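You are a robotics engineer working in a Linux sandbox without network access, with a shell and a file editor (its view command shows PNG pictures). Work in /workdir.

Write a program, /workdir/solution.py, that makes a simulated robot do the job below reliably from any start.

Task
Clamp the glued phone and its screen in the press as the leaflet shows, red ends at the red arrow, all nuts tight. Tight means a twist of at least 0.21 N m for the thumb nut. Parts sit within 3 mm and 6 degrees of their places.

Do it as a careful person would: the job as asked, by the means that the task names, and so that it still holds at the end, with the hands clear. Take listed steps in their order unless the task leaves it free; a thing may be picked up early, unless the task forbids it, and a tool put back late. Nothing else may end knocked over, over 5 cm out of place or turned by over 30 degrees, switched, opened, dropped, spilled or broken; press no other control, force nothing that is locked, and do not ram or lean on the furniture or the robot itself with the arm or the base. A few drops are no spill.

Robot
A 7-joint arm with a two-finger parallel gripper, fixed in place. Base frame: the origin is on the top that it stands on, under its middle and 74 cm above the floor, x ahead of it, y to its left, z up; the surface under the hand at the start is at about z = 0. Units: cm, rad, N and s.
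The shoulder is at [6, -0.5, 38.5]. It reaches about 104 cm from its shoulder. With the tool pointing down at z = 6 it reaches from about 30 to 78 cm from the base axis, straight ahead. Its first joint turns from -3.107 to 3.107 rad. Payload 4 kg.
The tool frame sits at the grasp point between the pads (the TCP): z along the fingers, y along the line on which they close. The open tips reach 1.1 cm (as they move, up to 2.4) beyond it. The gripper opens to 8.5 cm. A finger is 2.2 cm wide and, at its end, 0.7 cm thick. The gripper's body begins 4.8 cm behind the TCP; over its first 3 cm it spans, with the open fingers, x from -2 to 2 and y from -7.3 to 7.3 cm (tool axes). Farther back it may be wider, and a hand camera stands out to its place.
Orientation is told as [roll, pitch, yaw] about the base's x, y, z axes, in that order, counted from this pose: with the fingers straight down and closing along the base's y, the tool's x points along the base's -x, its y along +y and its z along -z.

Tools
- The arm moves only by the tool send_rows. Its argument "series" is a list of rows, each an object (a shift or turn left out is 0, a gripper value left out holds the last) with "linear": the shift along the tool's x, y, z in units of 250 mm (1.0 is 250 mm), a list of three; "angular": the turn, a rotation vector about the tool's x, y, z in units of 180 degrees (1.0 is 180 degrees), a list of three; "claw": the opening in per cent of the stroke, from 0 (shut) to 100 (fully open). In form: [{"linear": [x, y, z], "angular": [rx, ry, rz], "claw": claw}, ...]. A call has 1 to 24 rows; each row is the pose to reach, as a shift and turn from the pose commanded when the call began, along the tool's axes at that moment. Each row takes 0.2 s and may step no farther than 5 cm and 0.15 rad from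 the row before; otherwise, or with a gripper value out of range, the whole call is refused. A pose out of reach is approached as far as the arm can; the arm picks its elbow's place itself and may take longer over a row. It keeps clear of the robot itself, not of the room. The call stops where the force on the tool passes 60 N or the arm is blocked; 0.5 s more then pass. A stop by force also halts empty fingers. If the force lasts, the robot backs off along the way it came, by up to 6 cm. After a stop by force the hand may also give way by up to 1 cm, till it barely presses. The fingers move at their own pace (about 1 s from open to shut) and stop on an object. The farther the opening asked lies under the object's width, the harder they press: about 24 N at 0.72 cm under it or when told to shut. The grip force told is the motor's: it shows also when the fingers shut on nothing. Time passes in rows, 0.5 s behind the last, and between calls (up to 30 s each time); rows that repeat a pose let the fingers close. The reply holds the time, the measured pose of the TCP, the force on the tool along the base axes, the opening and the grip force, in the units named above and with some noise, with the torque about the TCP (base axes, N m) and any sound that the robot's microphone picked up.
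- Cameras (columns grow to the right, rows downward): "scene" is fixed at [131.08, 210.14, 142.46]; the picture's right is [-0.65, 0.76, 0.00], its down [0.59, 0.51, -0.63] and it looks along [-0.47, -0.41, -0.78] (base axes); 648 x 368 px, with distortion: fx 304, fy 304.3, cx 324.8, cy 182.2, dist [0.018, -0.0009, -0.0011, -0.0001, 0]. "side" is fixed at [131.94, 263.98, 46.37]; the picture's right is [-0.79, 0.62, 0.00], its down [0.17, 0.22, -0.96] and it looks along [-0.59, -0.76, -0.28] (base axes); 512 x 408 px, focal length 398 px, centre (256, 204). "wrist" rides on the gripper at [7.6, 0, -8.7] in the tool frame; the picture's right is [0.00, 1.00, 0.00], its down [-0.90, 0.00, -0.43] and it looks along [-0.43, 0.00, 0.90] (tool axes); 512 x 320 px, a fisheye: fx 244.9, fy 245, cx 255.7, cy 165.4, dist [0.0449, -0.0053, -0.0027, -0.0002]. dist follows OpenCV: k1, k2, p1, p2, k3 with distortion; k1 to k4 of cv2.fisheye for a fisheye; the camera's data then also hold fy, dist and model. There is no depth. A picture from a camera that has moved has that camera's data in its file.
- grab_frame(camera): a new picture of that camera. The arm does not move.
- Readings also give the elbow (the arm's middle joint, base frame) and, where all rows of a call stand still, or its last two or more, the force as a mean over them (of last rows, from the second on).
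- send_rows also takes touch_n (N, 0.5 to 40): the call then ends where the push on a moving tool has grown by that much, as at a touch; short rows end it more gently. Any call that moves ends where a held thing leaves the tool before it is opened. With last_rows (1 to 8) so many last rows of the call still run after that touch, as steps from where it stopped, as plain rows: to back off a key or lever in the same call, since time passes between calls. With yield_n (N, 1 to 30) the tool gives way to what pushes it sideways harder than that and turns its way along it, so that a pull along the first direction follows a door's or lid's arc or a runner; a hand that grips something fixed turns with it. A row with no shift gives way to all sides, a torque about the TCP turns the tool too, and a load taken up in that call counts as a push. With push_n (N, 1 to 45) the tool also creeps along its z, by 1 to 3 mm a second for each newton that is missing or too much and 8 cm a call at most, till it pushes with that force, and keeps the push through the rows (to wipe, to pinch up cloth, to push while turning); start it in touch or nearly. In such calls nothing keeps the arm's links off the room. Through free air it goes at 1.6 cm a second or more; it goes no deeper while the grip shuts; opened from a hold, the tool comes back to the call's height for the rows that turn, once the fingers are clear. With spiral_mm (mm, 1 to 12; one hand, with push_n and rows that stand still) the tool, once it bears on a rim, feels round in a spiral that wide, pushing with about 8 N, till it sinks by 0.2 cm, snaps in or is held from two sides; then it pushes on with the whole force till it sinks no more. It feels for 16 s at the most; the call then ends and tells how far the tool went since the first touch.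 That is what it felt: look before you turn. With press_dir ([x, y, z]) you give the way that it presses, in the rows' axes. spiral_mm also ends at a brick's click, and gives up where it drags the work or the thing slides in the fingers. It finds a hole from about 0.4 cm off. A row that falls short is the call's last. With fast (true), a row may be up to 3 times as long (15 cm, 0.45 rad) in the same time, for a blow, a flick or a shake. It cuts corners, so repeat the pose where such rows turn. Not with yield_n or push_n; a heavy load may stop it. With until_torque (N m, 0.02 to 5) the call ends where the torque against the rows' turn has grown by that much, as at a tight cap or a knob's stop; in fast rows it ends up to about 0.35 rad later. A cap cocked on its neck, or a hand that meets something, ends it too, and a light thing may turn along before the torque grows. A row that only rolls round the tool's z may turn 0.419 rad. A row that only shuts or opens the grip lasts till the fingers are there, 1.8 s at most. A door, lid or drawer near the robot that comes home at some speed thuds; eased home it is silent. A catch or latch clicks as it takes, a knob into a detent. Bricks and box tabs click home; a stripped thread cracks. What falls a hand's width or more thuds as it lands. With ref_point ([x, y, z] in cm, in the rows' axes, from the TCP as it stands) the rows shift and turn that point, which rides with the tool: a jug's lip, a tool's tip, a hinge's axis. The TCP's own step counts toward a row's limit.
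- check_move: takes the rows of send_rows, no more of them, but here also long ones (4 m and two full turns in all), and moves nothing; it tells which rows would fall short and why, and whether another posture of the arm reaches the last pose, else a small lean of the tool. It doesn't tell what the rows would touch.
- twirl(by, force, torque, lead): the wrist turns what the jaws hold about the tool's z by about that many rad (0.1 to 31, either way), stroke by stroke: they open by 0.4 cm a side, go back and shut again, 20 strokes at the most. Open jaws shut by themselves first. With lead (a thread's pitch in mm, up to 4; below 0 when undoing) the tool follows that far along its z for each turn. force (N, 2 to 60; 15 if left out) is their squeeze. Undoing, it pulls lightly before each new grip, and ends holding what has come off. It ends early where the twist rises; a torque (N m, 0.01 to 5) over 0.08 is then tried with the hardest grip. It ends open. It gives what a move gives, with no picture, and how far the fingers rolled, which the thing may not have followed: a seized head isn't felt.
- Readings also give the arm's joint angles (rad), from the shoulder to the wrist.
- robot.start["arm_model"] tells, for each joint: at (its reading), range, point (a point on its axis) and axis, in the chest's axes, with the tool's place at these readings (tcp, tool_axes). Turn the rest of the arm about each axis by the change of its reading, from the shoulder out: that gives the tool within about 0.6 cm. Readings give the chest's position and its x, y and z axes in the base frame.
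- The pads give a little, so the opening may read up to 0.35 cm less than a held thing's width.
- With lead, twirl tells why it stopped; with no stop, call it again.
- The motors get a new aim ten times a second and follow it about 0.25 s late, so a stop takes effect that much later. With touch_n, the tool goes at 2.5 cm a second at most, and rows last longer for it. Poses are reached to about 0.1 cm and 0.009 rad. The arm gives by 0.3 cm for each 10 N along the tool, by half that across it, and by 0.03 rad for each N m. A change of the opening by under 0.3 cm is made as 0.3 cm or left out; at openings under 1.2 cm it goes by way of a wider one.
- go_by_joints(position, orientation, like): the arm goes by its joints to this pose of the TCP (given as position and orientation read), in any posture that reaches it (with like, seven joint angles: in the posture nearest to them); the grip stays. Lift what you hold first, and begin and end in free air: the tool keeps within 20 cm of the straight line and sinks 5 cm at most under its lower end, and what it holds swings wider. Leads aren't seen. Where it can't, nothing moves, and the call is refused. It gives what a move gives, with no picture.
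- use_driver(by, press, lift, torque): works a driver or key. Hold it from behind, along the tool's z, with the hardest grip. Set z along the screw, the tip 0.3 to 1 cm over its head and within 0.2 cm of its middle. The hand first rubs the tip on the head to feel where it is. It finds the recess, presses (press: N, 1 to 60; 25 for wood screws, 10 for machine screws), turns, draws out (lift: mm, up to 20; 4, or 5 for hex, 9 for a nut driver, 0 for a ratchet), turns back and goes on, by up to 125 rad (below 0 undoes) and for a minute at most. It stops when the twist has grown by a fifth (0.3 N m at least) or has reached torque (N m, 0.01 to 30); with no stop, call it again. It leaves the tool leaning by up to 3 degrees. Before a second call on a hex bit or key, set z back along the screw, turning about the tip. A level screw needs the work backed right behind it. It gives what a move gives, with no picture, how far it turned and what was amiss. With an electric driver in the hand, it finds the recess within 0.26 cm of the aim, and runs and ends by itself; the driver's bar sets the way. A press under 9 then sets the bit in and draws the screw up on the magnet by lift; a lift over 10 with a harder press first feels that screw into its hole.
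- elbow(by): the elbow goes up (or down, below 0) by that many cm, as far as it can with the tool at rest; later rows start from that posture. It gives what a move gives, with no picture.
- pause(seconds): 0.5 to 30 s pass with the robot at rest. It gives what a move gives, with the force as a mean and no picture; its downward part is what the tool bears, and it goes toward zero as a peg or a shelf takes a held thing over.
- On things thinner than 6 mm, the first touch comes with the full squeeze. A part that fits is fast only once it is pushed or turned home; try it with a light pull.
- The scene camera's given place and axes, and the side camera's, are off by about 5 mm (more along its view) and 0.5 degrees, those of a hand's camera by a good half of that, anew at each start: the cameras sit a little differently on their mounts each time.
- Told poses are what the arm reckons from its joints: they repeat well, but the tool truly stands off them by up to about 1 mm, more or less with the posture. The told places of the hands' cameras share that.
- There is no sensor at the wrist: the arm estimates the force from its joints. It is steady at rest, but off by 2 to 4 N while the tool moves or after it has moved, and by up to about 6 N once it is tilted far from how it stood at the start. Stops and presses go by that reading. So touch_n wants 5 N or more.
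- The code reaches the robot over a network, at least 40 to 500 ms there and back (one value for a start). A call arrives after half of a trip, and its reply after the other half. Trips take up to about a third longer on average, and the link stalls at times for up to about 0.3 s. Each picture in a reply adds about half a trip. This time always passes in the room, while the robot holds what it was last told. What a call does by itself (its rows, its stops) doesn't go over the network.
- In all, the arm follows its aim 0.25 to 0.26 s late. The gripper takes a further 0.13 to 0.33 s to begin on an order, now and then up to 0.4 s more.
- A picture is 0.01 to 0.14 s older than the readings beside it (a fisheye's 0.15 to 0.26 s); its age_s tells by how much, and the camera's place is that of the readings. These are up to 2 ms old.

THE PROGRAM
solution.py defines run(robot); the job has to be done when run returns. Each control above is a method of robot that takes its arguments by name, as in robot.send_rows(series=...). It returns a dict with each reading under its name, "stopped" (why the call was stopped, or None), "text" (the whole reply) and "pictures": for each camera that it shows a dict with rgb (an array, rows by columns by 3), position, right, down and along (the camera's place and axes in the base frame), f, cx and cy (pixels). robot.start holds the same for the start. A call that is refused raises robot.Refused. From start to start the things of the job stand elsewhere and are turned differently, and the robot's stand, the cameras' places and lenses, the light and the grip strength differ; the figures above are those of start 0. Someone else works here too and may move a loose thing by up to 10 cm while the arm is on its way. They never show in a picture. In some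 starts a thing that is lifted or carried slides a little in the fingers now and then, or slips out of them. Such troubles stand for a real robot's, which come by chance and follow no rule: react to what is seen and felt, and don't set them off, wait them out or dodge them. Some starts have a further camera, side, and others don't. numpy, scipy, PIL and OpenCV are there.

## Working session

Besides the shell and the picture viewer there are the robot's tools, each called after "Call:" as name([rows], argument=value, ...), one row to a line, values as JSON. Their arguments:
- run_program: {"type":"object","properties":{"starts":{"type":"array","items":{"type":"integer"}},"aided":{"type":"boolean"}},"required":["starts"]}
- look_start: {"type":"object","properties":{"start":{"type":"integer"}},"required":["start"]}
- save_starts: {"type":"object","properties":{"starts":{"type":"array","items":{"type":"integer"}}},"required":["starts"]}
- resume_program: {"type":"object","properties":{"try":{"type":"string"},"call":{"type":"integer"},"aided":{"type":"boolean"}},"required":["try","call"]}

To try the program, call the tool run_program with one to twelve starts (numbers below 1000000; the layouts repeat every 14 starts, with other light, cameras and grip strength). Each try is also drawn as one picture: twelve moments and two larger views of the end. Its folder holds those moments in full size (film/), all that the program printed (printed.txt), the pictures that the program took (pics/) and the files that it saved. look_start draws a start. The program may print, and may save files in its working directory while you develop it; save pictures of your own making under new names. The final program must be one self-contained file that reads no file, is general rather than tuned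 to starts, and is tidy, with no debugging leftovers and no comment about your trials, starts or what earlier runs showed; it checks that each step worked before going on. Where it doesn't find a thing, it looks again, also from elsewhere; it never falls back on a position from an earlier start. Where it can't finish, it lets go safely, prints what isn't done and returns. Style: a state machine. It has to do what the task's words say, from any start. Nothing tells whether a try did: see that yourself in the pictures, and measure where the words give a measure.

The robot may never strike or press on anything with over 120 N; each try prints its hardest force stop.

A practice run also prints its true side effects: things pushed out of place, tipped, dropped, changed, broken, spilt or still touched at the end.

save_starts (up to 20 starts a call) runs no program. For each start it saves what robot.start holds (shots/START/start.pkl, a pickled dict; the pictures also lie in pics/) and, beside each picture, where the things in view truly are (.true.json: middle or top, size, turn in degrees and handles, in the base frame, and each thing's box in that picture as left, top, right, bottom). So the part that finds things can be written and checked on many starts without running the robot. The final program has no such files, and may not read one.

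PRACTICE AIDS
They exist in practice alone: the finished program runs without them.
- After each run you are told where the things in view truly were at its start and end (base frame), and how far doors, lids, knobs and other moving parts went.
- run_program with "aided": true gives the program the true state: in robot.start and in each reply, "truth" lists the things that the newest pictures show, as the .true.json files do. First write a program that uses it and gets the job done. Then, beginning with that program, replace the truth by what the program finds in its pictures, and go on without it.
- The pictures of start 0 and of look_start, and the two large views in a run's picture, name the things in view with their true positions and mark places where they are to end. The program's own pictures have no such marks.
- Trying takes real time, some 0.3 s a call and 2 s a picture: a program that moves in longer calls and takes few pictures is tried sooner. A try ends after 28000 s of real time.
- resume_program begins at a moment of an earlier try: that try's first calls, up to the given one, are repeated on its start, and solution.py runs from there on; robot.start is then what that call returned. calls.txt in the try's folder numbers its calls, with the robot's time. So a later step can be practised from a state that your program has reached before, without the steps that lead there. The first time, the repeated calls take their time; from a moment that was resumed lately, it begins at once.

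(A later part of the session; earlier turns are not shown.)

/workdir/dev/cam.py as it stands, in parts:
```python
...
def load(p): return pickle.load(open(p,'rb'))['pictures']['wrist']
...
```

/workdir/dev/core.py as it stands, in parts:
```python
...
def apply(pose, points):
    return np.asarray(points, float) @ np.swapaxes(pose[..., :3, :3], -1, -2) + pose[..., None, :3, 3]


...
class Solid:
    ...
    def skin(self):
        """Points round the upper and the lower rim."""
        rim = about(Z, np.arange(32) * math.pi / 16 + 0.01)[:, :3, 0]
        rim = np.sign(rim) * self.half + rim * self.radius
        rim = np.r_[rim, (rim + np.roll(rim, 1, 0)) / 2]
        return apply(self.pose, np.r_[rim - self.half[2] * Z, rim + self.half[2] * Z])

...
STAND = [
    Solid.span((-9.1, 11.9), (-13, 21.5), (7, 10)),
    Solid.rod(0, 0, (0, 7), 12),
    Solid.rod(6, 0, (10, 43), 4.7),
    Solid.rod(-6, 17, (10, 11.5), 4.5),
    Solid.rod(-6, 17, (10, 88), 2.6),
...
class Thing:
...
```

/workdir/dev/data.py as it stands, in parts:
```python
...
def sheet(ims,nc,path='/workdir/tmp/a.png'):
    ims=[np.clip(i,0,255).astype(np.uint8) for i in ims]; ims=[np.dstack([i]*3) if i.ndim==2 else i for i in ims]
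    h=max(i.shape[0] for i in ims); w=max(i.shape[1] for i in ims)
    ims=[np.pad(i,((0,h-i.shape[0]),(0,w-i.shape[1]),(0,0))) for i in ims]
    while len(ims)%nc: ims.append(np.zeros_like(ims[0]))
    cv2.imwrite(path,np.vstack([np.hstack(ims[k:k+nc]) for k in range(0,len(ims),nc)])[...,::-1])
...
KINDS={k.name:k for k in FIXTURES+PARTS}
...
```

```bash
cd /workdir && cat dev/src/70_plan.py dev/src/80_job.py
```

```text
# ---------------------------------------------------------------------------- choosing grasps

LEANS = np.radians(np.arange(-60, 61, 12))
SPINS = np.arange(24) * math.pi / 12
LOOK_BACK = 11  # so far before a grasp the hand stops for its first picture
OPEN_BY, RELEASE_BY = 1.9, 0.9
PARKING_COST = 10.0


def ways_out(tools):
    """Straight ways to a part and away with it: between the hand's axis and the vertical, or bent away from the stand."""
    back = -tools[:, :3, 2]
    places, plate = tools[:, :2, 3], STAND[0].corners()[:, :2]
    away = np.c_[unit(places - np.clip(places, plate.min(0) + 2, plate.max(0) - 2)), np.zeros(len(tools))]
    return LOOK_BACK * unit(np.array([unit(back + Z), back, unit(back + Z) + 0.5 * away, back + 0.5 * away]))


def leaning(opening, leans):
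    """Tool poses whose fingers close on the z axis with their lowest corner at z = 0."""
    across = -1.1 * np.clip(leans / 0.8, -1, 1)
    rise = (1.1 - np.abs(across)) * np.abs(np.sin(leans))
    tips = np.outer(across, X) + tip_reach(opening) * Z
    return shift(np.outer(rise, Z)) @ DOWNWARD @ about(Y, leans) @ shift(-tips)


def grasps(thing):
    """Tool poses that grip the thing as it lies, and how awkward each is."""
    kind, stance = thing.kind, thing.pose @ shift(Z * thing.kind.tip_height)
    spins, offsets = ((0, math.pi), (0, -1.5, 1.5, -3, 3, -4.5, 4.5)) if kind in FLATS else (SPINS, (0,))
    if thing.is_lying:
        stance = level(*thing.middle[:2], thing.underside + 0.15, math.atan2(thing.pose[1, 2], thing.pose[0, 2]))
        spins, offsets = (0, math.pi), (0.7,) if kind is PEG else (-0.3, 0, 0.3)
    spin, offset, lean = grid(spins, offsets, LEANS).T
    return stance @ shift(np.outer(offset, X)) @ about(Z, spin) @ leaning(kind.width, lean), 0.6 * np.abs(offset) + 3 * lean ** 2


def alike(kind, poses):
    """All the poses in which the kind lies as it does in those given."""
    spins = SPINS if kind.is_round else np.arange(kind.looks_alike) * math.pi
    variants = about(Z, spins)
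    if kind in (BUSH, NUT):
        variants = np.r_[variants, variants @ shift(2 * kind.middle) @ about(X, math.pi)]
    return (np.reshape(poses, (-1, 1, 4, 4)) @ variants).reshape(-1, 4, 4)


@dataclass
class Move:
    """A tool pose to work at, the way from there to where the hand comes from, and the posture at that place."""
    cost: float = np.inf
    tool: np.ndarray = None
    way: np.ndarray = None
    joints: np.ndarray = None


def cheapest(moves):
    return min(moves, key=lambda move: move.cost, default=Move())


class Planner:
    """Weighs up the ways to take a part and to set it down."""

    def __init__(self, arm, bench):
        self.arm, self.bench = arm, bench

    def rate(self, tools, ways, extra, opening, floor, thing=None):
        """Those of the tool poses that the hand can get to on one of the ways, the cheapest first.

        The finger tips may go down to the floor, and so are not kept off what lies lower. The thing
        is what they go for: it is not in their way, but has to get clear of the stand itself.
        """
        kinematics = self.arm.kinematics
        space = Space(kinematics, [solid for solid in self.bench.obstacles(thing) if solid.top > floor + 0.3], opening)
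        body = np.vstack([solid.corners() for solid in space.hand[4:]])
        lowest = (tools[:, 2, :3] @ body.T).min(1) + tools[:, 2, 3]
        index = np.flatnonzero(np.isfinite(extra) & (lowest > floor + 1.2) & (tools[:, 2, 2] < -0.4))
        if not len(index):
            return []
        joints, costs = self.arm.postures(tools[index], space)
        moves, left = [], np.isfinite(costs)
        for number, way in enumerate(ways[:, index]):
            chosen = np.flatnonzero(left)
            if not len(chosen):
                break
            shifts = shift(np.multiply.outer((0, 0.12, 0.3, 0.45, 0.65, 1), way[chosen]))
            gap = np.min([space.hand_gap(moved @ tools[index[chosen]], 2.0) for moved in shifts], axis=0)
            if thing:
                gap = np.minimum(gap, STAND[0].distance(apply(shifts, thing.solids[0].skin())).min((0, 2), initial=2.0))
            starts, reached = kinematics.solve(shifts[-1] @ tools[index[chosen]], joints[chosen], steps=6)
            fine = reached & (gap > 0.2) & (space.arm_gap(starts) > 0.5)
            total = costs[chosen] + extra[index[chosen]] + 2 * np.maximum(0, 1.5 - gap) ** 2 + 0.1 * number
            moves += [Move(total[i], tools[index[chosen[i]]], way[chosen[i]], starts[i]) for i in np.flatnonzero(fine)]
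            left[chosen[fine & (gap > 1)]] = False
        return sorted(moves, key=lambda move: move.cost)

    def placing(self, held, goals, height, extra=0.0, thing=None):
        """The best way to set the held part down on one of the goals, coming from where its underside is that high."""
        kind = held.kind
        tools, floor = goals @ invert(held.pose), Thing(kind, goals[0]).underside
        tips = np.vstack([solid.corners() for solid in finger_solids(kind.width)[:2]])
        lifts = np.clip(floor - 0.1 - (tools[:, 2, :3] @ tips.T).min(1) - tools[:, 2, 3], 0, None)
        extra = extra + 3 * tilt_of(tools) ** 2 + np.where(lifts < (1.2 if kind in (BUSH, NUT) else 0.3), lifts, np.inf)
        ways = np.outer(height - floor - lifts, Z)[None]
        return cheapest(self.rate(shift(np.outer(lifts, Z)) @ tools, ways, extra, kind.width + RELEASE_BY, floor, thing))

    def seating(self, held, seat, thing=None):
        goals = alike(held.kind, self.bench.base.pose @ seat)
        upright = tilt_of(goals @ invert(held.pose)) < 0.12
        return self.placing(held, goals, POST_TOP + 1.6, np.where(upright | (held.kind is not NUT), 0, np.inf), thing)

    def parking(self, held):
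        """The best way to set the held part down on a free and handy spot of the table, to take it anew there."""
        kind, table = held.kind, self.bench.table
        radius, azimuth = grid(np.arange(34, 67, 3), np.arange(-1.8, 1.8, 0.07)).T
        spots = self.arm.kinematics.shoulder * (1, 1, 0) + radius[:, None] * about(Z, azimuth)[:, :3, 0]
        room = np.min([solid.distance(spots + 0.5 * Z) for solid in self.bench.obstacles()], axis=0)
        edge = (table.extent[:2] - np.abs(apply(invert(table.pose), spots)[:, :2])).min(1)
        room = np.minimum(room, edge - 3) - max(norm(kind.body[0].extent[:2]), 2.5)
        costs = np.where(room > 0.8, 0.02 * norm(spots - self.arm.pose[:3, 3]) + 0.4 * np.maximum(0, 4 - room), np.inf)
        best = Move()
        for index in np.argsort(costs)[:12]:
            if costs[index] < best.cost:
                goals = alike(kind, shift(spots[index])) if kind.is_round else shift(spots[index]) @ about(Z, SPINS)
                best = cheapest([best, self.placing(held, goals, HEADROOM + 2.2, costs[index])])
        return best

    def picking(self, thing, seat, tried):
        """The best way to take the thing, counting what it then costs to seat it or, failing that, to park it."""
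        tools, awkward = grasps(thing)
        for tool in tried:
            awkward += 5 * (norm(tools[:, :3, 3] - tool[:3, 3]) + 3 * norm(rotation_of(invert(tool) @ tools)) < 1.4)
        best = Move()
        for pick in self.rate(tools, ways_out(tools), awkward, thing.kind.width + OPEN_BY, thing.underside, thing)[:24]:
            if pick.cost < best.cost:
                onward = self.seating(Thing(thing.kind, invert(pick.tool) @ thing.pose), seat, thing)
                pick.cost += min(onward.cost, PARKING_COST)
                best = cheapest([best, pick])
        return best

    def turning(self, nut):
        """The best way to bring the fingers round a nut that sits on its post."""
        tools = nut.pose @ shift(Z * NUT.tip_height) @ about(Z, SPINS) @ leaning(NUT.width, np.zeros(1))
        return cheapest(self.rate(tools, np.tile(4 * Z, (1, len(tools), 1)), np.zeros(len(tools)), NUT.width + 1.2, POST_TOP))


# ---------------------------------------------------------------------------- the job

THREAD_PITCH = 1.25  # mm
TORQUE = 0.3  # N m, safely over the 0.21 asked for
NUT_HOME = 6.45


@dataclass
class Step:
    """A part goes to a seat in the base's frame; from the entry height on, pegs, posts or a hole guide it."""
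    kind: Kind
    seat: np.ndarray
    entry: float


def leaflet_steps():
    layers = ((PAD, 1.4), (PHONE, 2.4), (SCREEN, 3.05), (PAD, 3.35))
    return ([Step(PEG, shift([x, y, 0.4]), BASE_TOP) for x, y in HOLES]
            + [Step(kind, shift(Z * height), 4.2) for kind, height in layers]
            + [Step(PLATE, shift(Z * 4.3), POST_TOP)]
            + [Step(BUSH, shift([x, y, 5.1]), POST_TOP) for x, y in POSTS]
            + [Step(NUT, shift([x, y, 7.5]), POST_TOP) for x, y in POSTS])


class Job:
    """The state machine. Each state is a method that returns the next one, or None at the end."""

    def __init__(self, robot):
        self.arm = Arm(robot)
        self.bench = Bench(self.arm)
        self.planner = Planner(self.arm, self.bench)
        self.steps = leaflet_steps()
        self.part, self.move, self.views = None, None, []
        self.tried, self.setbacks = [], 0

    def run(self):
        state = self.survey
        while state:
            try:
                state = state()
            except (Trouble, self.arm.robot.Refused) as trouble:
                state = self.after_setback(trouble)

    def after_setback(self, trouble):
        print('Setback:', trouble)
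        return None

    @property
    def step(self):
        return self.steps[0]

    def survey(self):
        arm, bench = self.arm, self.bench
        arm.glide(shift(Z * max(0, 38 - arm.pose[2, 3])) @ arm.pose)
        self.views = bench.look_around()
        while len(self.views) < 11 and (view := bench.next_view(self.views)):
            self.views.append(view)
            bench.measure_room(self.views)
        bench.calibrate(self.views)
        bench.take_stock(FIXTURES, self.views, bench.table)
        return self.calibrate

    def calibrate(self):
        bench = self.bench
        close = [bench.look_at(bench.base.middle, distance, yaw_of(bench.base.pose) + side * math.pi / 2)
                 for side, distance in enumerate((30, 20, 22, 20))]
        bench.calibrate(close)
        bench.take_stock(FIXTURES + PARTS, self.views + close, bench.table)
        return self.choose

    def choose(self):
        if not self.steps:
            return None
        shoulder = self.arm.kinematics.shoulder
        for self.part in sorted(self.bench.every(self.step.kind), key=lambda part: abs(norm((part.middle - shoulder)[:2]) - 48)):
            self.move = self.planner.picking(self.part, self.step.seat, self.tried)
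            if self.move.tool is not None:
                return self.take
        raise Trouble('no pick')

    def take(self):
        arm, bench, part, move = self.arm, self.bench, self.part, self.move
        planned, grasp = part.middle, invert(part.pose) @ move.tool
        arm.grip(part.kind.width + OPEN_BY)
        arm.travel(move.joints, bench.airspace())
        views = []
        for share in (0.4, 0.15):
            views.append(bench.look())
            if not (bench.follow(part, views[-1:]) and bench.follow(part, views)):
                raise Trouble('lost')
            if norm(part.middle - planned) > 1.5:
                return self.choose
            if arm.glide(shift(share * move.way) @ part.pose @ grasp, 0.5, touch_n=10):
                raise Trouble('the hand met something')
        target = part.pose @ grasp
        arm.glide(target, 0.3, touch_n=8)
        if norm(arm.pose[:3, 3] - target[:3, 3]) > 0.35:
            raise Trouble('the fingers met something')
        arm.grip(part.kind.width - 1.0)
        if abs(arm.opening - part.kind.width + 0.1) > 0.35:
            raise Trouble(f'the fingers missed the {part.kind.name}')
        bench.things.remove(part)
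        bench.held = Thing(part.kind, invert(grasp))
        arm.glide(shift(move.way) @ arm.pose, 1.0)
        return self.carry

    def check_hold(self, view):
        if not self.bench.follow_held(view):
            raise Trouble('hold')

    def carry(self):
        bench = self.bench
        self.check_hold(bench.look())
        self.move, state = self.planner.seating(bench.held, self.step.seat), self.seat
        if self.move.cost > PARKING_COST:
            self.move, state = self.planner.parking(bench.held), self.park
        if self.move.tool is None:
            raise Trouble('no place')
        self.arm.travel(self.move.joints, bench.airspace())
        return state

    def park(self):
        arm, bench = self.arm, self.bench
        goal = self.move.tool @ bench.held.pose
        self.check_hold(bench.look())
        arm.glide(shift(Z) @ goal @ invert(bench.held.pose), 0.5, touch_n=8)
        arm.glide(shift(-0.1 * Z) @ goal @ invert(bench.held.pose), 0.15, touch_n=6)
        bench.things.append(Thing(bench.held.kind, arm.pose @ bench.held.pose))
        self.let_go()
        return self.choose

    def let_go(self):
        self.arm.grip(self.bench.held.kind.width + RELEASE_BY)
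        self.bench.held = None
        self.arm.glide(shift(self.move.way) @ self.arm.pose, 1.0)

    def seat(self):
        arm, bench, step = self.arm, self.bench, self.step
        goal = invert(bench.base.pose) @ self.move.tool @ bench.held.pose

        def tool_at(height):
            return shift(Z * height) @ bench.base.pose @ goal @ invert(bench.held.pose)

        def sunk():
            return Thing(step.kind, arm.pose @ bench.held.pose).underside - Thing(step.kind, bench.base.pose @ goal).underside < 0.3

        entry = step.entry - step.seat[2, 3]
        for clearance in (1.0, 0.5):
            view = bench.look()
            self.check_hold(view)
            if not bench.follow_press(view):
                raise Trouble('base lost')
            if arm.glide(tool_at(entry + clearance), 0.5, touch_n=10):
                raise Trouble('met something')
        arm.glide(tool_at(0.05 if step.kind in FLATS else -0.2), 0.15, touch_n=6 if step.kind.is_round else 10)
        if step.kind.is_round and not sunk():
            arm.feel_for_hole()
        self.check_hold(bench.look())
        if not sunk():
            raise Trouble('not seated')
        if step.kind is NUT:
            return self.screw
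        self.let_go()
        return self.confirm

    def screw(self):
        arm, bench = self.arm, self.bench
        bench.held = None
        nut = Thing(NUT, bench.base.pose @ self.step.seat)
        for _ in range(8):
            tight, rolled = arm.twirl(4 * math.pi, TORQUE, THREAD_PITCH)
            view = bench.look()
            bench.follow_press(view)
            pose, support = fit(NUT.outlines, shift(Z * (nut.pose[2, 3] - 7.5)) @ bench.base.pose @ self.step.seat, [view], (0.05, 0.05, 0.4, 0, 0, 0), reach=0.5)
            nut.pose = pose
            if tight:
                break
            arm.glide(level(*nut.pose[:3, 3], yaw_of(arm.pose)) @ shift(Z * NUT.tip_height) @ leaning(NUT.width, np.zeros(1))[0], 0.3)
        self.step.seat[2, 3] = nut.pose[2, 3]
        arm.glide(shift(4 * Z) @ arm.pose)
        return self.confirm

    def confirm(self):
        bench, step = self.bench, self.step
        view = bench.look()
        bench.follow_press(view)
        seen, support = Thing(step.kind, bench.base.pose @ step.seat).measured([view], bench.blockers() + bench.base.solids, 0.4)
        bench.seated.append(Thing(step.kind, step.seat))
        self.steps.pop(0)
        return self.choose


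def run(robot):
    Job(robot).run()
```

```bash
cd /workdir && cat dev/trace.py dev/build.py res dev/data.py tmp/s.py; ls runs runs/013_start0; cat runs/013_start0/printed.txt
```

```text
import pickle, time, traceback
_log = open('log.txt', 'w'); _views = []; _job = [None]; _state = ['']; _t0 = time.time()
def _P(*a): print(*a, file=_log, flush=True)
def _f(v, n=2): return np.round(np.asarray(v, float), n).tolist()
_NAMES = {'base': 'press base', 'peg': 'stop peg', 'pad': 'silicone pad', 'phone': 'glued phone', 'screen': 'new screen', 'plate': 'clear press plate', 'bush': 'spring bush', 'nut': 'thumb nut'}
_truth = [None]
def _vs_truth(kind, pose):
    ts = [t for t in _truth[0] or [] if t['name'] == _NAMES.get(kind.name)]
    if not ts: return ''
    c = apply(pose, [[0, 0, ts[0]['size'][2] / 2]])[0]; t = min(ts, key=lambda t: norm(c - t['centre']))
    return f"err {_f(c - t['centre'])} yaw {0 if kind.is_round else (math.degrees(yaw_of(pose)) - t['yaw'] + 90) % 180 - 90:.1f} tilt {math.degrees(tilt_of(pose)):.1f}/{t['tilt']}"
class _Robot:
    def __init__(s, r): s._r = r; s.start = r.start; s.Refused = r.Refused; s.n = 0
    def __getattr__(s, name):
        def call(**k):
            s.n += 1
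            try: r = getattr(s._r, name)(**k)
            except s._r.Refused as e: _P(f'  #{s.n}', name, 'REFUSED', e); raise
            if name == 'grab_frame': _truth[0] = r.get('truth'); s.picture = r['pictures'][k['camera']]
            elif name != 'pause':
                opts = {a: b for a, b in k.items() if a not in ('series', 'position', 'orientation', 'like', 'press_dir')}
                if 'series' in k and 'claw' in k['series'][0]: opts['claw'] = round(k['series'][0]['claw'])
                if name != 'go_by_joints' or r.get('stopped') or _VERBOSE:
                    _P(f'  #{s.n}', name, opts or '', 't', round(r.get('time_s', 0)), _f(r.get('position', [])), 'F', _f(r.get('contact_force', []), 0), 'op', r.get('opening'), r.get('stopped') or '', *([r.get('fingers rolled'), r.get('strokes'), _f(r['ft_torque'])] if name == 'twirl' else []))
                if 'short' in r.get('text', ''): _P('   TEXT', r['text'][:400].replace('\n', ' | '))
            return r
        return call
_VERBOSE = False
_fit = fit
def fit(outlines, pose, views, slack, *a, **k):
    p, s = _fit(outlines, pose, views, slack, *a, **k)
    if _state[0] not in ('survey', 'calibrate') or 'camera_slack' in k:
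        kind = next(x for x in FIXTURES + PARTS if x.outlines[0] is outlines[0])
        _P(f'  fit {kind.name} v{len(_views) - 1}x{len(views)} s={s:.2f} d={_f(p[:3, 3] - pose[:3, 3])} r={_f(np.degrees(rotation_of(p @ invert(pose))), 1)} z={p[2, 3]:.2f}', _vs_truth(kind, p), *([_f(views[0].camera.correction[:3, 3]), _f(np.degrees(rotation_of(views[0].camera.correction)))] if 'camera_slack' in k else []))
    return p, s
_look = Bench.look
def _look2(self):
    v = _look(self); j = _job[0]
    _views.append(dict(picture=self.arm.robot.picture, tool=v.tool, opening=v.opening, joints=self.arm.joints, truth=_truth[0], state=_state[0], call=self.arm.robot.n, correction=self.camera.correction, gain=self.camera.gain,
                       things=[(t.kind.name, t.pose) for t in self.things], seated=[(t.kind.name, t.pose) for t in self.seated], held=self.held and (self.held.kind.name, self.held.pose), part=j.part and (j.part.kind.name, j.part.pose)))
    return v
Bench.look = _look2
_states = {}
def _pack(x):
    if isinstance(x, Kind): return ('@kind', x.name)
    if isinstance(x, (Thing, Solid, Move, Step)): return ('@' + type(x).__name__, {k: _pack(v) for k, v in vars(x).items()})
    if isinstance(x, list): return [_pack(v) for v in x]
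    return copy.deepcopy(x)
def _unpack(x):
    if isinstance(x, tuple) and x and isinstance(x[0], str) and x[0] == '@kind': return next(k for k in FIXTURES + PARTS if k.name == x[1])
    if isinstance(x, tuple) and x and isinstance(x[0], str) and x[0][:1] == '@': return globals()[x[0][1:]](**{k: _unpack(v) for k, v in x[1].items()})
    if isinstance(x, list): return [_unpack(v) for v in x]
    return x
def _keep(j, name):
    b = j.bench
    _states.setdefault(j.arm.robot.n, dict(state=name, job={k: _pack(v) for k, v in vars(j).items() if k not in ('arm', 'bench', 'planner', 'views') and not callable(v)},
        bench={k: _pack(v) for k, v in vars(b).items() if k not in ('arm', 'camera')}, camera=(b.camera.correction, b.camera.gain)))
def _wrap(name):
    f = getattr(Job, name)
    def g(self, *a):
        _state[0] = name; _P(f'{name.upper()} #{self.arm.robot.n} {self.steps[0].kind.name if self.steps else ""} left {len(self.steps)} ({time.time() - _t0:.0f}s)', *a)
        if not a: _keep(self, name)
        r = f(self, *a)
        if name in ('choose', 'carry') and self.move is not None and self.move.tool is not None: _P(f'  move cost {self.move.cost:.1f} at {_f(self.move.tool[:3, 3], 1)} lean {math.degrees(tilt_of(self.move.tool)):.0f} q {_f(self.move.joints, 1)}')
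        if name == 'calibrate': _P('  missing', {k.name: self.bench.missing(k) for k in FIXTURES + PARTS if self.bench.missing(k)}, 'walls', len(self.bench.walls))
        return r
    setattr(Job, name, g)
for _n in 'survey calibrate choose take carry park seat screw confirm after_setback search drag tighten make_room recover finish give_up inspect find_base'.split():
    if hasattr(Job, _n): _wrap(_n)
def run(robot):
    r = _Robot(robot); first = None
    if '_RESUME' in globals():
        folder, n = _RESUME; d = pickle.load(open(f'/workdir/runs/{folder}/states.pkl', 'rb')); now = r.start; r.start = d['start']; r.n = n; st = d['states'][n]
        j = Job(r); j.arm.note(robot.pause(seconds=0.5)); r.n += 1; b = j.bench; b.camera.correction, b.camera.gain = st['camera']
        for k, v in st['job'].items(): setattr(j, k, _unpack(v))
        for k, v in st['bench'].items(): setattr(b, k, _unpack(v))
        j.part = next((t for t in b.things if j.part and t.kind is j.part.kind and np.allclose(t.pose, j.part.pose)), j.part)
        first = getattr(j, st['state']); _states.update({k: v for k, v in d['states'].items() if k < n})
    else: j = Job(r)
    _job[0] = j
    if '_prepare' in globals(): first = _prepare(j) or first
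    try:
        if first:
            def once(): del j.survey; return first
            j.survey = once
        j.run()
    except Exception: _P(traceback.format_exc()); print(traceback.format_exc()[-600:])
    finally:
        pickle.dump(dict(views=_views), open('views.pkl', 'wb'))
        pickle.dump(dict(start={k: v for k, v in r.start.items() if k != 'truth'}, states=_states), open('states.pkl', 'wb'))
import sys,glob,os
d=os.path.dirname(os.path.abspath(__file__))
src=''.join(open(f).read() for f in sorted(glob.glob(d+'/src/*.py'))).rstrip()+'\n'
open(d+'/core.py','w').write(src)
if len(sys.argv)>1:
    extra='' if sys.argv[1]=='final' else '\n\n'+'\n\n'.join(open(f).read() for f in sys.argv[1:])
    open(d+'/../solution.py','w').write(src+extra)
#!/bin/sh
# res FOLDER CALL [extra.py]: builds solution.py to resume there
echo "_RESUME = ('$1', $2)" > /workdir/tmp/resume.py; python3 /workdir/dev/build.py /workdir/dev/trace.py /workdir/tmp/resume.py $3
import sys,os,pickle,glob,numpy as np,cv2
sys.path.insert(0,'/workdir/dev')
from core import *
def load_survey(path):
    log=pickle.load(open(path,'rb')); cam=Camera(log[0]['picture'],log[0]['tool'])
    views=[View(cam,e['picture'],e['tool'],e['opening']) for e in log]; cam.balance(views[:4])
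    truth=[]
    for e in log:
        tr=e.get('truth') or []
        for t in tr:
            if not any(o['name']==t['name'] and np.hypot(*(np.array(o['centre'][:2])-t['centre'][:2]))<1.0 for o in truth): truth.append(t)
    return cam,views,truth
def sheet(ims,nc,path='/workdir/tmp/a.png'):
    ims=[np.clip(i,0,255).astype(np.uint8) for i in ims]; ims=[np.dstack([i]*3) if i.ndim==2 else i for i in ims]
    h=max(i.shape[0] for i in ims); w=max(i.shape[1] for i in ims)
    ims=[np.pad(i,((0,h-i.shape[0]),(0,w-i.shape[1]),(0,0))) for i in ims]
    while len(ims)%nc: ims.append(np.zeros_like(ims[0]))
    cv2.imwrite(path,np.vstack([np.hstack(ims[k:k+nc]) for k in range(0,len(ims),nc)])[...,::-1])
def load_close(folder,names,opening=8.5):
    views=[];cam=None;truth=[]
    for n in names:
        d=pickle.load(open(f'/workdir/runs/{folder}/{n}.pkl','rb')); p=d['pictures']['wrist']; op=opening
        if os.path.exists(f'/workdir/runs/{folder}/{n}_r.pkl'): op=pickle.load(open(f'/workdir/runs/{folder}/{n}_r.pkl','rb'))['opening']
        if cam is None:
            st=pickle.load(open(f'/workdir/shots/{folder.split("start")[1]}/start.pkl','rb')); T=shift(st['position'])@turn(Rotation.from_euler('xyz',st['orientation']).as_rotvec())@UPRIGHT_TOOL
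            cam=Camera(st['pictures']['wrist'],T)
        v=View(cam,p,told_place(p)@invert(cam.mount),op); v.truth=d.get('truth'); views.append(v)
    cam.balance(views)
    return cam,views
def draw(view,items,zoom=1,centre=None,half=None):
    im=np.clip(view.colours*160,0,255).astype(np.uint8); o=np.zeros(2)
    if centre is not None:
        p=view.pixels(np.array(centre,float)); h=int(245/norm(centre-view.eye[:3,3])*half); o=np.round(p)-h
        im=cv2.warpAffine(im,np.float32([[1,0,-o[0]],[0,1,-o[1]]]),(2*h,2*h)); zoom=zoom/(2*h)
    im=cv2.resize(im,None,fx=zoom,fy=zoom,interpolation=cv2.INTER_CUBIC)
    for outlines,pose in items:
        for ol in outlines:
            for q in view.pixels(ol.moved(pose).trace(view.eye[:3,3])[0]): cv2.circle(im,tuple(((q-o+.5)*zoom*4-2).astype(int).tolist()),3,(255,0,255),-1,cv2.LINE_AA,2)
    return im
def true_pose(t):
    return level(*t['centre'][:2],t['centre'][2]-t['size'][2]/2,math.radians(t['yaw']))
def rectify(view,pose,hx,hy,z,res):
    ax,ay=np.arange(-hx,hx,res)+res/2,np.arange(-hy,hy,res)+res/2
    return np.ascontiguousarray(sample(view.colours,view.pixels(apply(pose,grid(ax,ay,[z])))).reshape(len(ax),-1,3).transpose(1,0,2)[::-1]*160)
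KINDS={k.name:k for k in FIXTURES+PARTS}
def load_run(name):
    d=pickle.load(open(glob.glob(f'/workdir/runs/{name}*/views.pkl')[0],'rb')); L=d['views']; cam=Camera(L[0]['picture'],L[0]['tool']); cam.correction=L[-1]['correction']; cam.gain=L[-1]['gain']; views=[]
    for e in L:
        v=View(cam,e['picture'],e['tool'],e['opening']); v.e=e; v.things=[Thing(KINDS[k],p) for k,p in e['things']]; v.seated=[Thing(KINDS[k],p) for k,p in e['seated']]
        v.held=e['held'] and Thing(KINDS[e['held'][0]],e['held'][1]); v.part=e['part'] and Thing(KINDS[e['part'][0]],e['part'][1]); v.state=e['state']; v.truth=e['truth']; views.append(v)
    return cam,views
def show(v,size=384,half=None):
    if v.held: t=Thing(v.held.kind,v.tool@v.held.pose)
    elif v.state=='take' or not v.seated and v.part: t=v.part
    else: t=[t for t in v.things if t.kind is BASE][0]
    items=[(t.kind.outlines,t.pose)]+[(BASE.outlines,b.pose) for b in v.things if b.kind is BASE and b is not t]
    return draw(v,items,size,t.middle,half or norm(t.kind.body[0].extent)+2)
from data import *
cam,views=load_run(sys.argv[1]); ids=eval(sys.argv[2]); size=int(sys.argv[3]) if len(sys.argv)>3 else 300
sheet([show(views[i],size) for i in ids],min(len(ids),1536//size))
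runs:
002_start4
003_start8
004_start12
005_start12
006_start6
007_start6
008_start6
010_start0
010_start1
010_start10
010_start11
010_start2
010_start3
010_start4
010_start5
010_start6
010_start7
010_start8
010_start9
011_start12
011_start13
011_start16
011_start19
011_start21
011_start28
011_start29
011_start4
012_start0
013_start0

runs/013_start0:
calls.txt
film
film.png
log.txt
pics
printed.txt
solution.py
states.pkl
views.pkl
Setback: stopped in row 11: the held thing left the tool; the commanded pose is now the measured one
```

View /workdir/runs/013_start0/film.png

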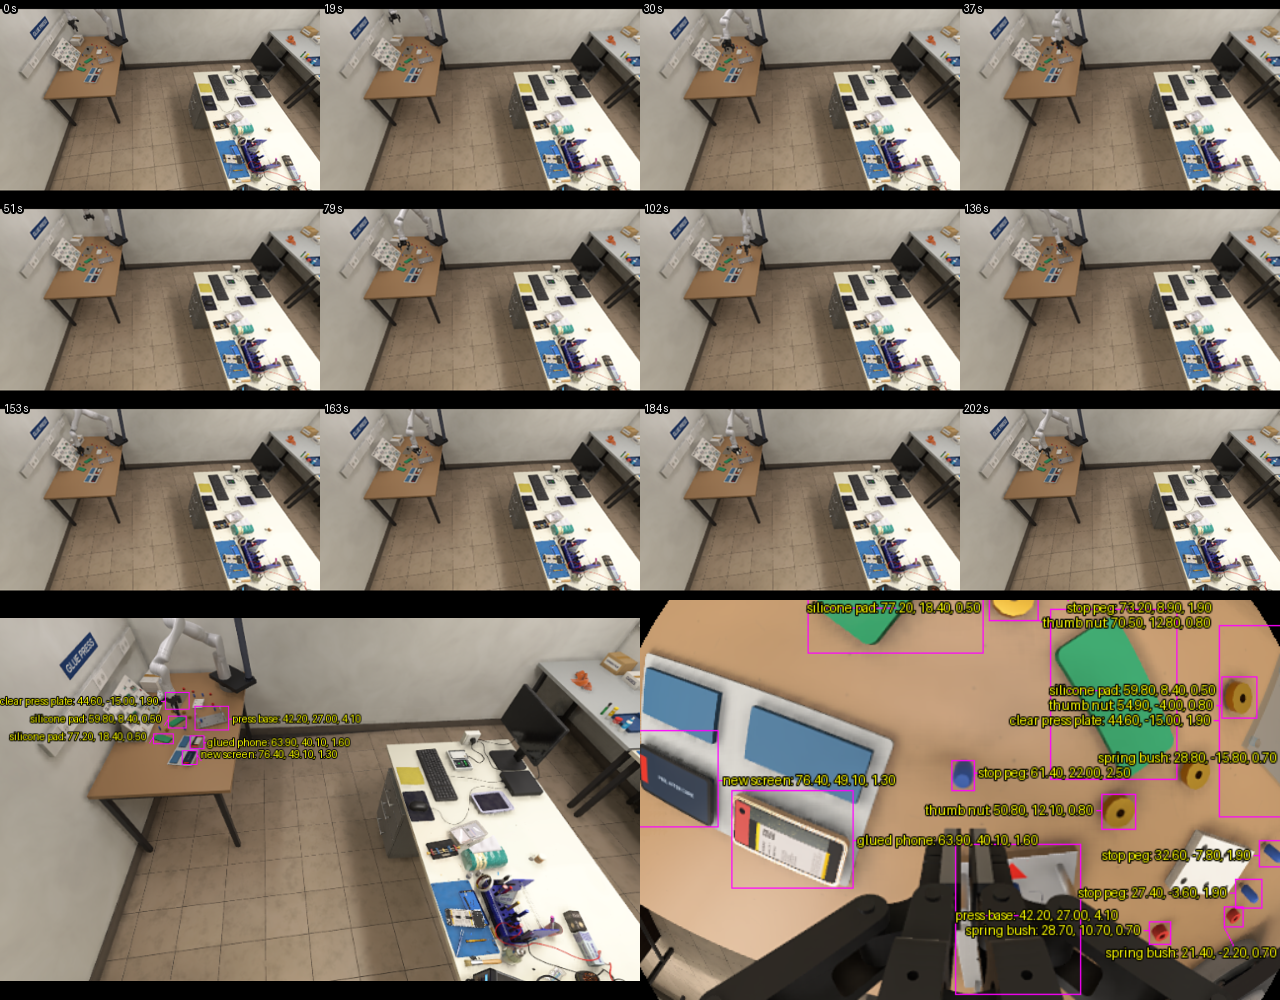

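```bash
cd /workdir && tail -20 runs/013_start0/calls.txt; cat tmp/t14.py; cat dev/layouts.py; cat dev/mock.py
```

```text
67 169.2 s grab_frame
68 170.3 s send_rows
69 173.5 s send_rows
70 174.5 s pause
71 174.6 s grab_frame
72 176.0 s send_rows
73 178.5 s send_rows
74 179.6 s pause
75 179.6 s grab_frame
76 184.0 s send_rows
77 188.3 s go_by_joints
78 189.4 s pause
79 189.4 s grab_frame
80 192.9 s send_rows
81 193.9 s pause
82 194.0 s grab_frame
83 195.8 s send_rows
84 197.6 s send_rows
85 199.3 s send_rows
86 202.2 s send_rows
from data import *
from mock import Mock
import time,sys
K={k.name:k for k in FIXTURES+PARTS}
for n in range(14)[int(sys.argv[1])::2]:
    arm=Arm(Mock(n)); b=Bench(arm); b.table,b.walls,th=pickle.load(open(f'/workdir/tmp/bench{n}.pkl','rb')); b.things=[Thing(K[k],p) for k,p in th]; pl=Planner(arm,b); t0=time.time(); out=[]
    for t in b.things:
        if t.kind in FLATS and tilt_of(t.pose)<.075: t.pose=level(*t.pose[:2,3],round(t.pose[2,3]/1.2)*1.2,yaw_of(t.pose))
    for st in leaflet_steps():
        kind,seat=st.kind,st.seat
        if not b.every(kind): continue
        t=min(b.every(kind),key=lambda t:abs(np.hypot(t.pose[0,3]-6,t.pose[1,3])-48)); m=pl.picking(t,seat,[]); r=np.hypot(t.pose[0,3]-6,t.pose[1,3])
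        if m.tool is None: out.append(f'{kind.name} r{r:.0f} NOPICK')
        else:
            held=Thing(kind,invert(m.tool)@t.pose); s=pl.seating(held,seat,t); o=''
            if s.cost>10: o=' park' if np.isfinite(pl.parking(held).cost) else ' NOPARK'
            if o or m.cost>3: out.append(f'{kind.name} r{r:.0f} l{np.degrees(tilt_of(m.tool)):.0f} c{m.cost:.0f}{o}')
        b.things.remove(t); b.seated.append(Thing(kind,seat@shift(Z*(-1.1 if kind is NUT else 0))))
    print('L',n,'; '.join(out),f'{time.time()-t0:.0f}s',flush=True)
import json,glob,pickle,numpy as np,cv2
def truth(n):
    out=[]
    for k in range(n%14,34,14):
        for f in glob.glob(f'/workdir/shots/{k}/pics/*.true.json'):
            for t in json.load(open(f))['things']:
                if not any(o['name']==t['name'] and np.hypot(*(np.array(o['centre'][:2])-t['centre'][:2]))<1.0 for o in out): out.append(t)
    return out
if __name__=='__main__':
    ims=[]
    for n in range(14):
        T=truth(n); S=2.4; im=np.full((400,400,3),255,np.uint8)
        P=lambda x,y:(int(200-y*S),int(320-x*S))
        cv2.circle(im,P(6,0),int(24.2*S),(200,200,200)); cv2.circle(im,P(6,0),int(72.5*S),(200,200,200)); cv2.rectangle(im,P(-9,-13),P(12,21.5),(100,100,100))
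        col={'press base':(0,0,0),'silicone pad':(0,180,0),'glued phone':(0,140,220),'new screen':(120,0,0),'clear press plate':(160,160,160),'stop peg':(255,0,0),'spring bush':(0,0,255),'thumb nut':(0,200,220)}
        from collections import Counter
        for t in T:
            c=col.get(t['name'],(255,0,255)); a=np.radians(t['yaw']); R=np.array([[np.cos(a),-np.sin(a)],[np.sin(a),np.cos(a)]])
            pts=[P(*(np.array(t['centre'][:2])+R@(np.array(t['size'][:2])*s/2))) for s in ([1,1],[1,-1],[-1,-1],[-1,1])]
            cv2.polylines(im,[np.array(pts)],True,c,1 if t['size'][0]>4 else 2)
        cv2.putText(im,f'L{n}',(5,20),0,.7,(0,0,0),2); ims.append(im)
        print(n,dict(Counter(t['name'] for t in T)))
    ims+= [ims[0]*0]*2
    cv2.imwrite('/workdir/tmp/a.png',np.vstack([np.hstack(ims[k:k+4]) for k in range(0,16,4)]))
import sys,pickle,numpy as np
sys.path.insert(0,'/workdir/dev')
from core import *
class Mock:
    class Refused(Exception): pass
    def __init__(s,n):
        s.start=pickle.load(open(f'/workdir/shots/{n}/start.pkl','rb')); s.k=Kinematics(s.start); s.q=np.array(s.start['joint angles']); s.op=8.51; s.calls=0
    def rep(s,stopped=None):
        T=s.k.forward(s.q)[0]; s.calls+=1
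        return {'stopped':stopped,'position':T[:3,3].tolist(),'orientation':Rotation.from_matrix((T@UPRIGHT_TOOL)[:3,:3]).as_euler('xyz').tolist(),'joint angles':s.q.tolist(),'opening':s.op,'grasp_force':0,'text':'','contact_force':[0,0,0]}
    def pause(s,seconds): return s.rep()
    def go_by_joints(s,position,orientation,like): s.q=np.array(like); return s.rep()
    def send_rows(s,series,**kw):
        T=s.k.forward(s.q)[0]
        for r in series:
            s.q,ok=s.k.solve(T@shift(np.array(r['linear'])*25)@turn(np.array(r['angular'])*np.pi),s.q,spare=0)
            if 'claw' in r: s.op=r['claw']*.0852
        return s.rep()
    def grab_frame(s,camera): return {'pictures':s.start['pictures']}
```

```bash
cd /workdir && cat > tmp/lay.py <<'EOF'
from data import *
K=KINDS; ims=[]
col={'base':(0,0,0),'pad':(0,160,0),'phone':(230,130,0),'screen':(0,0,130),'plate':(150,150,150),'peg':(0,0,255),'bush':(255,0,0),'nut':(200,180,0)}
for n in eval(sys.argv[1]):
    table,walls,th=pickle.load(open(f'/workdir/tmp/bench{n}.pkl','rb')); S=3.4; im=np.full((480,512,3),255,np.uint8)
    P=lambda p:(int(256-p[1]*S+(eval(sys.argv[2]) if len(sys.argv)>2 else 0)),int(400-p[0]*S))
    for r in (24.2,72.5,99): cv2.circle(im,P((6,0)),int(r*S),(210,210,210))
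    def poly(s,c,t=1): cv2.polylines(im,[cv2.convexHull(np.array([P(p) for p in s.skin()]))],True,c,t)
    poly(table,(160,110,60))
    for s in STAND[:5]: poly(s,(100,100,100))
    for k,p in th:
        for s in Thing(K[k],p).solids: poly(s,col.get(k,(255,0,255)),2 if k in col else 1)
        if k in('phone','screen','base'): cv2.circle(im,P(apply(p,[[-5 if k!='base' else -9,0,0]])[0]),3,(255,0,0),-1)
    cv2.putText(im,f'L{n}',(5,20),0,.7,(0,0,0),2); ims.append(im)
sheet(ims,3)
EOF
./py tmp/lay.py "[1,2,8,9,11,4]"
```

```text
(no output)
```

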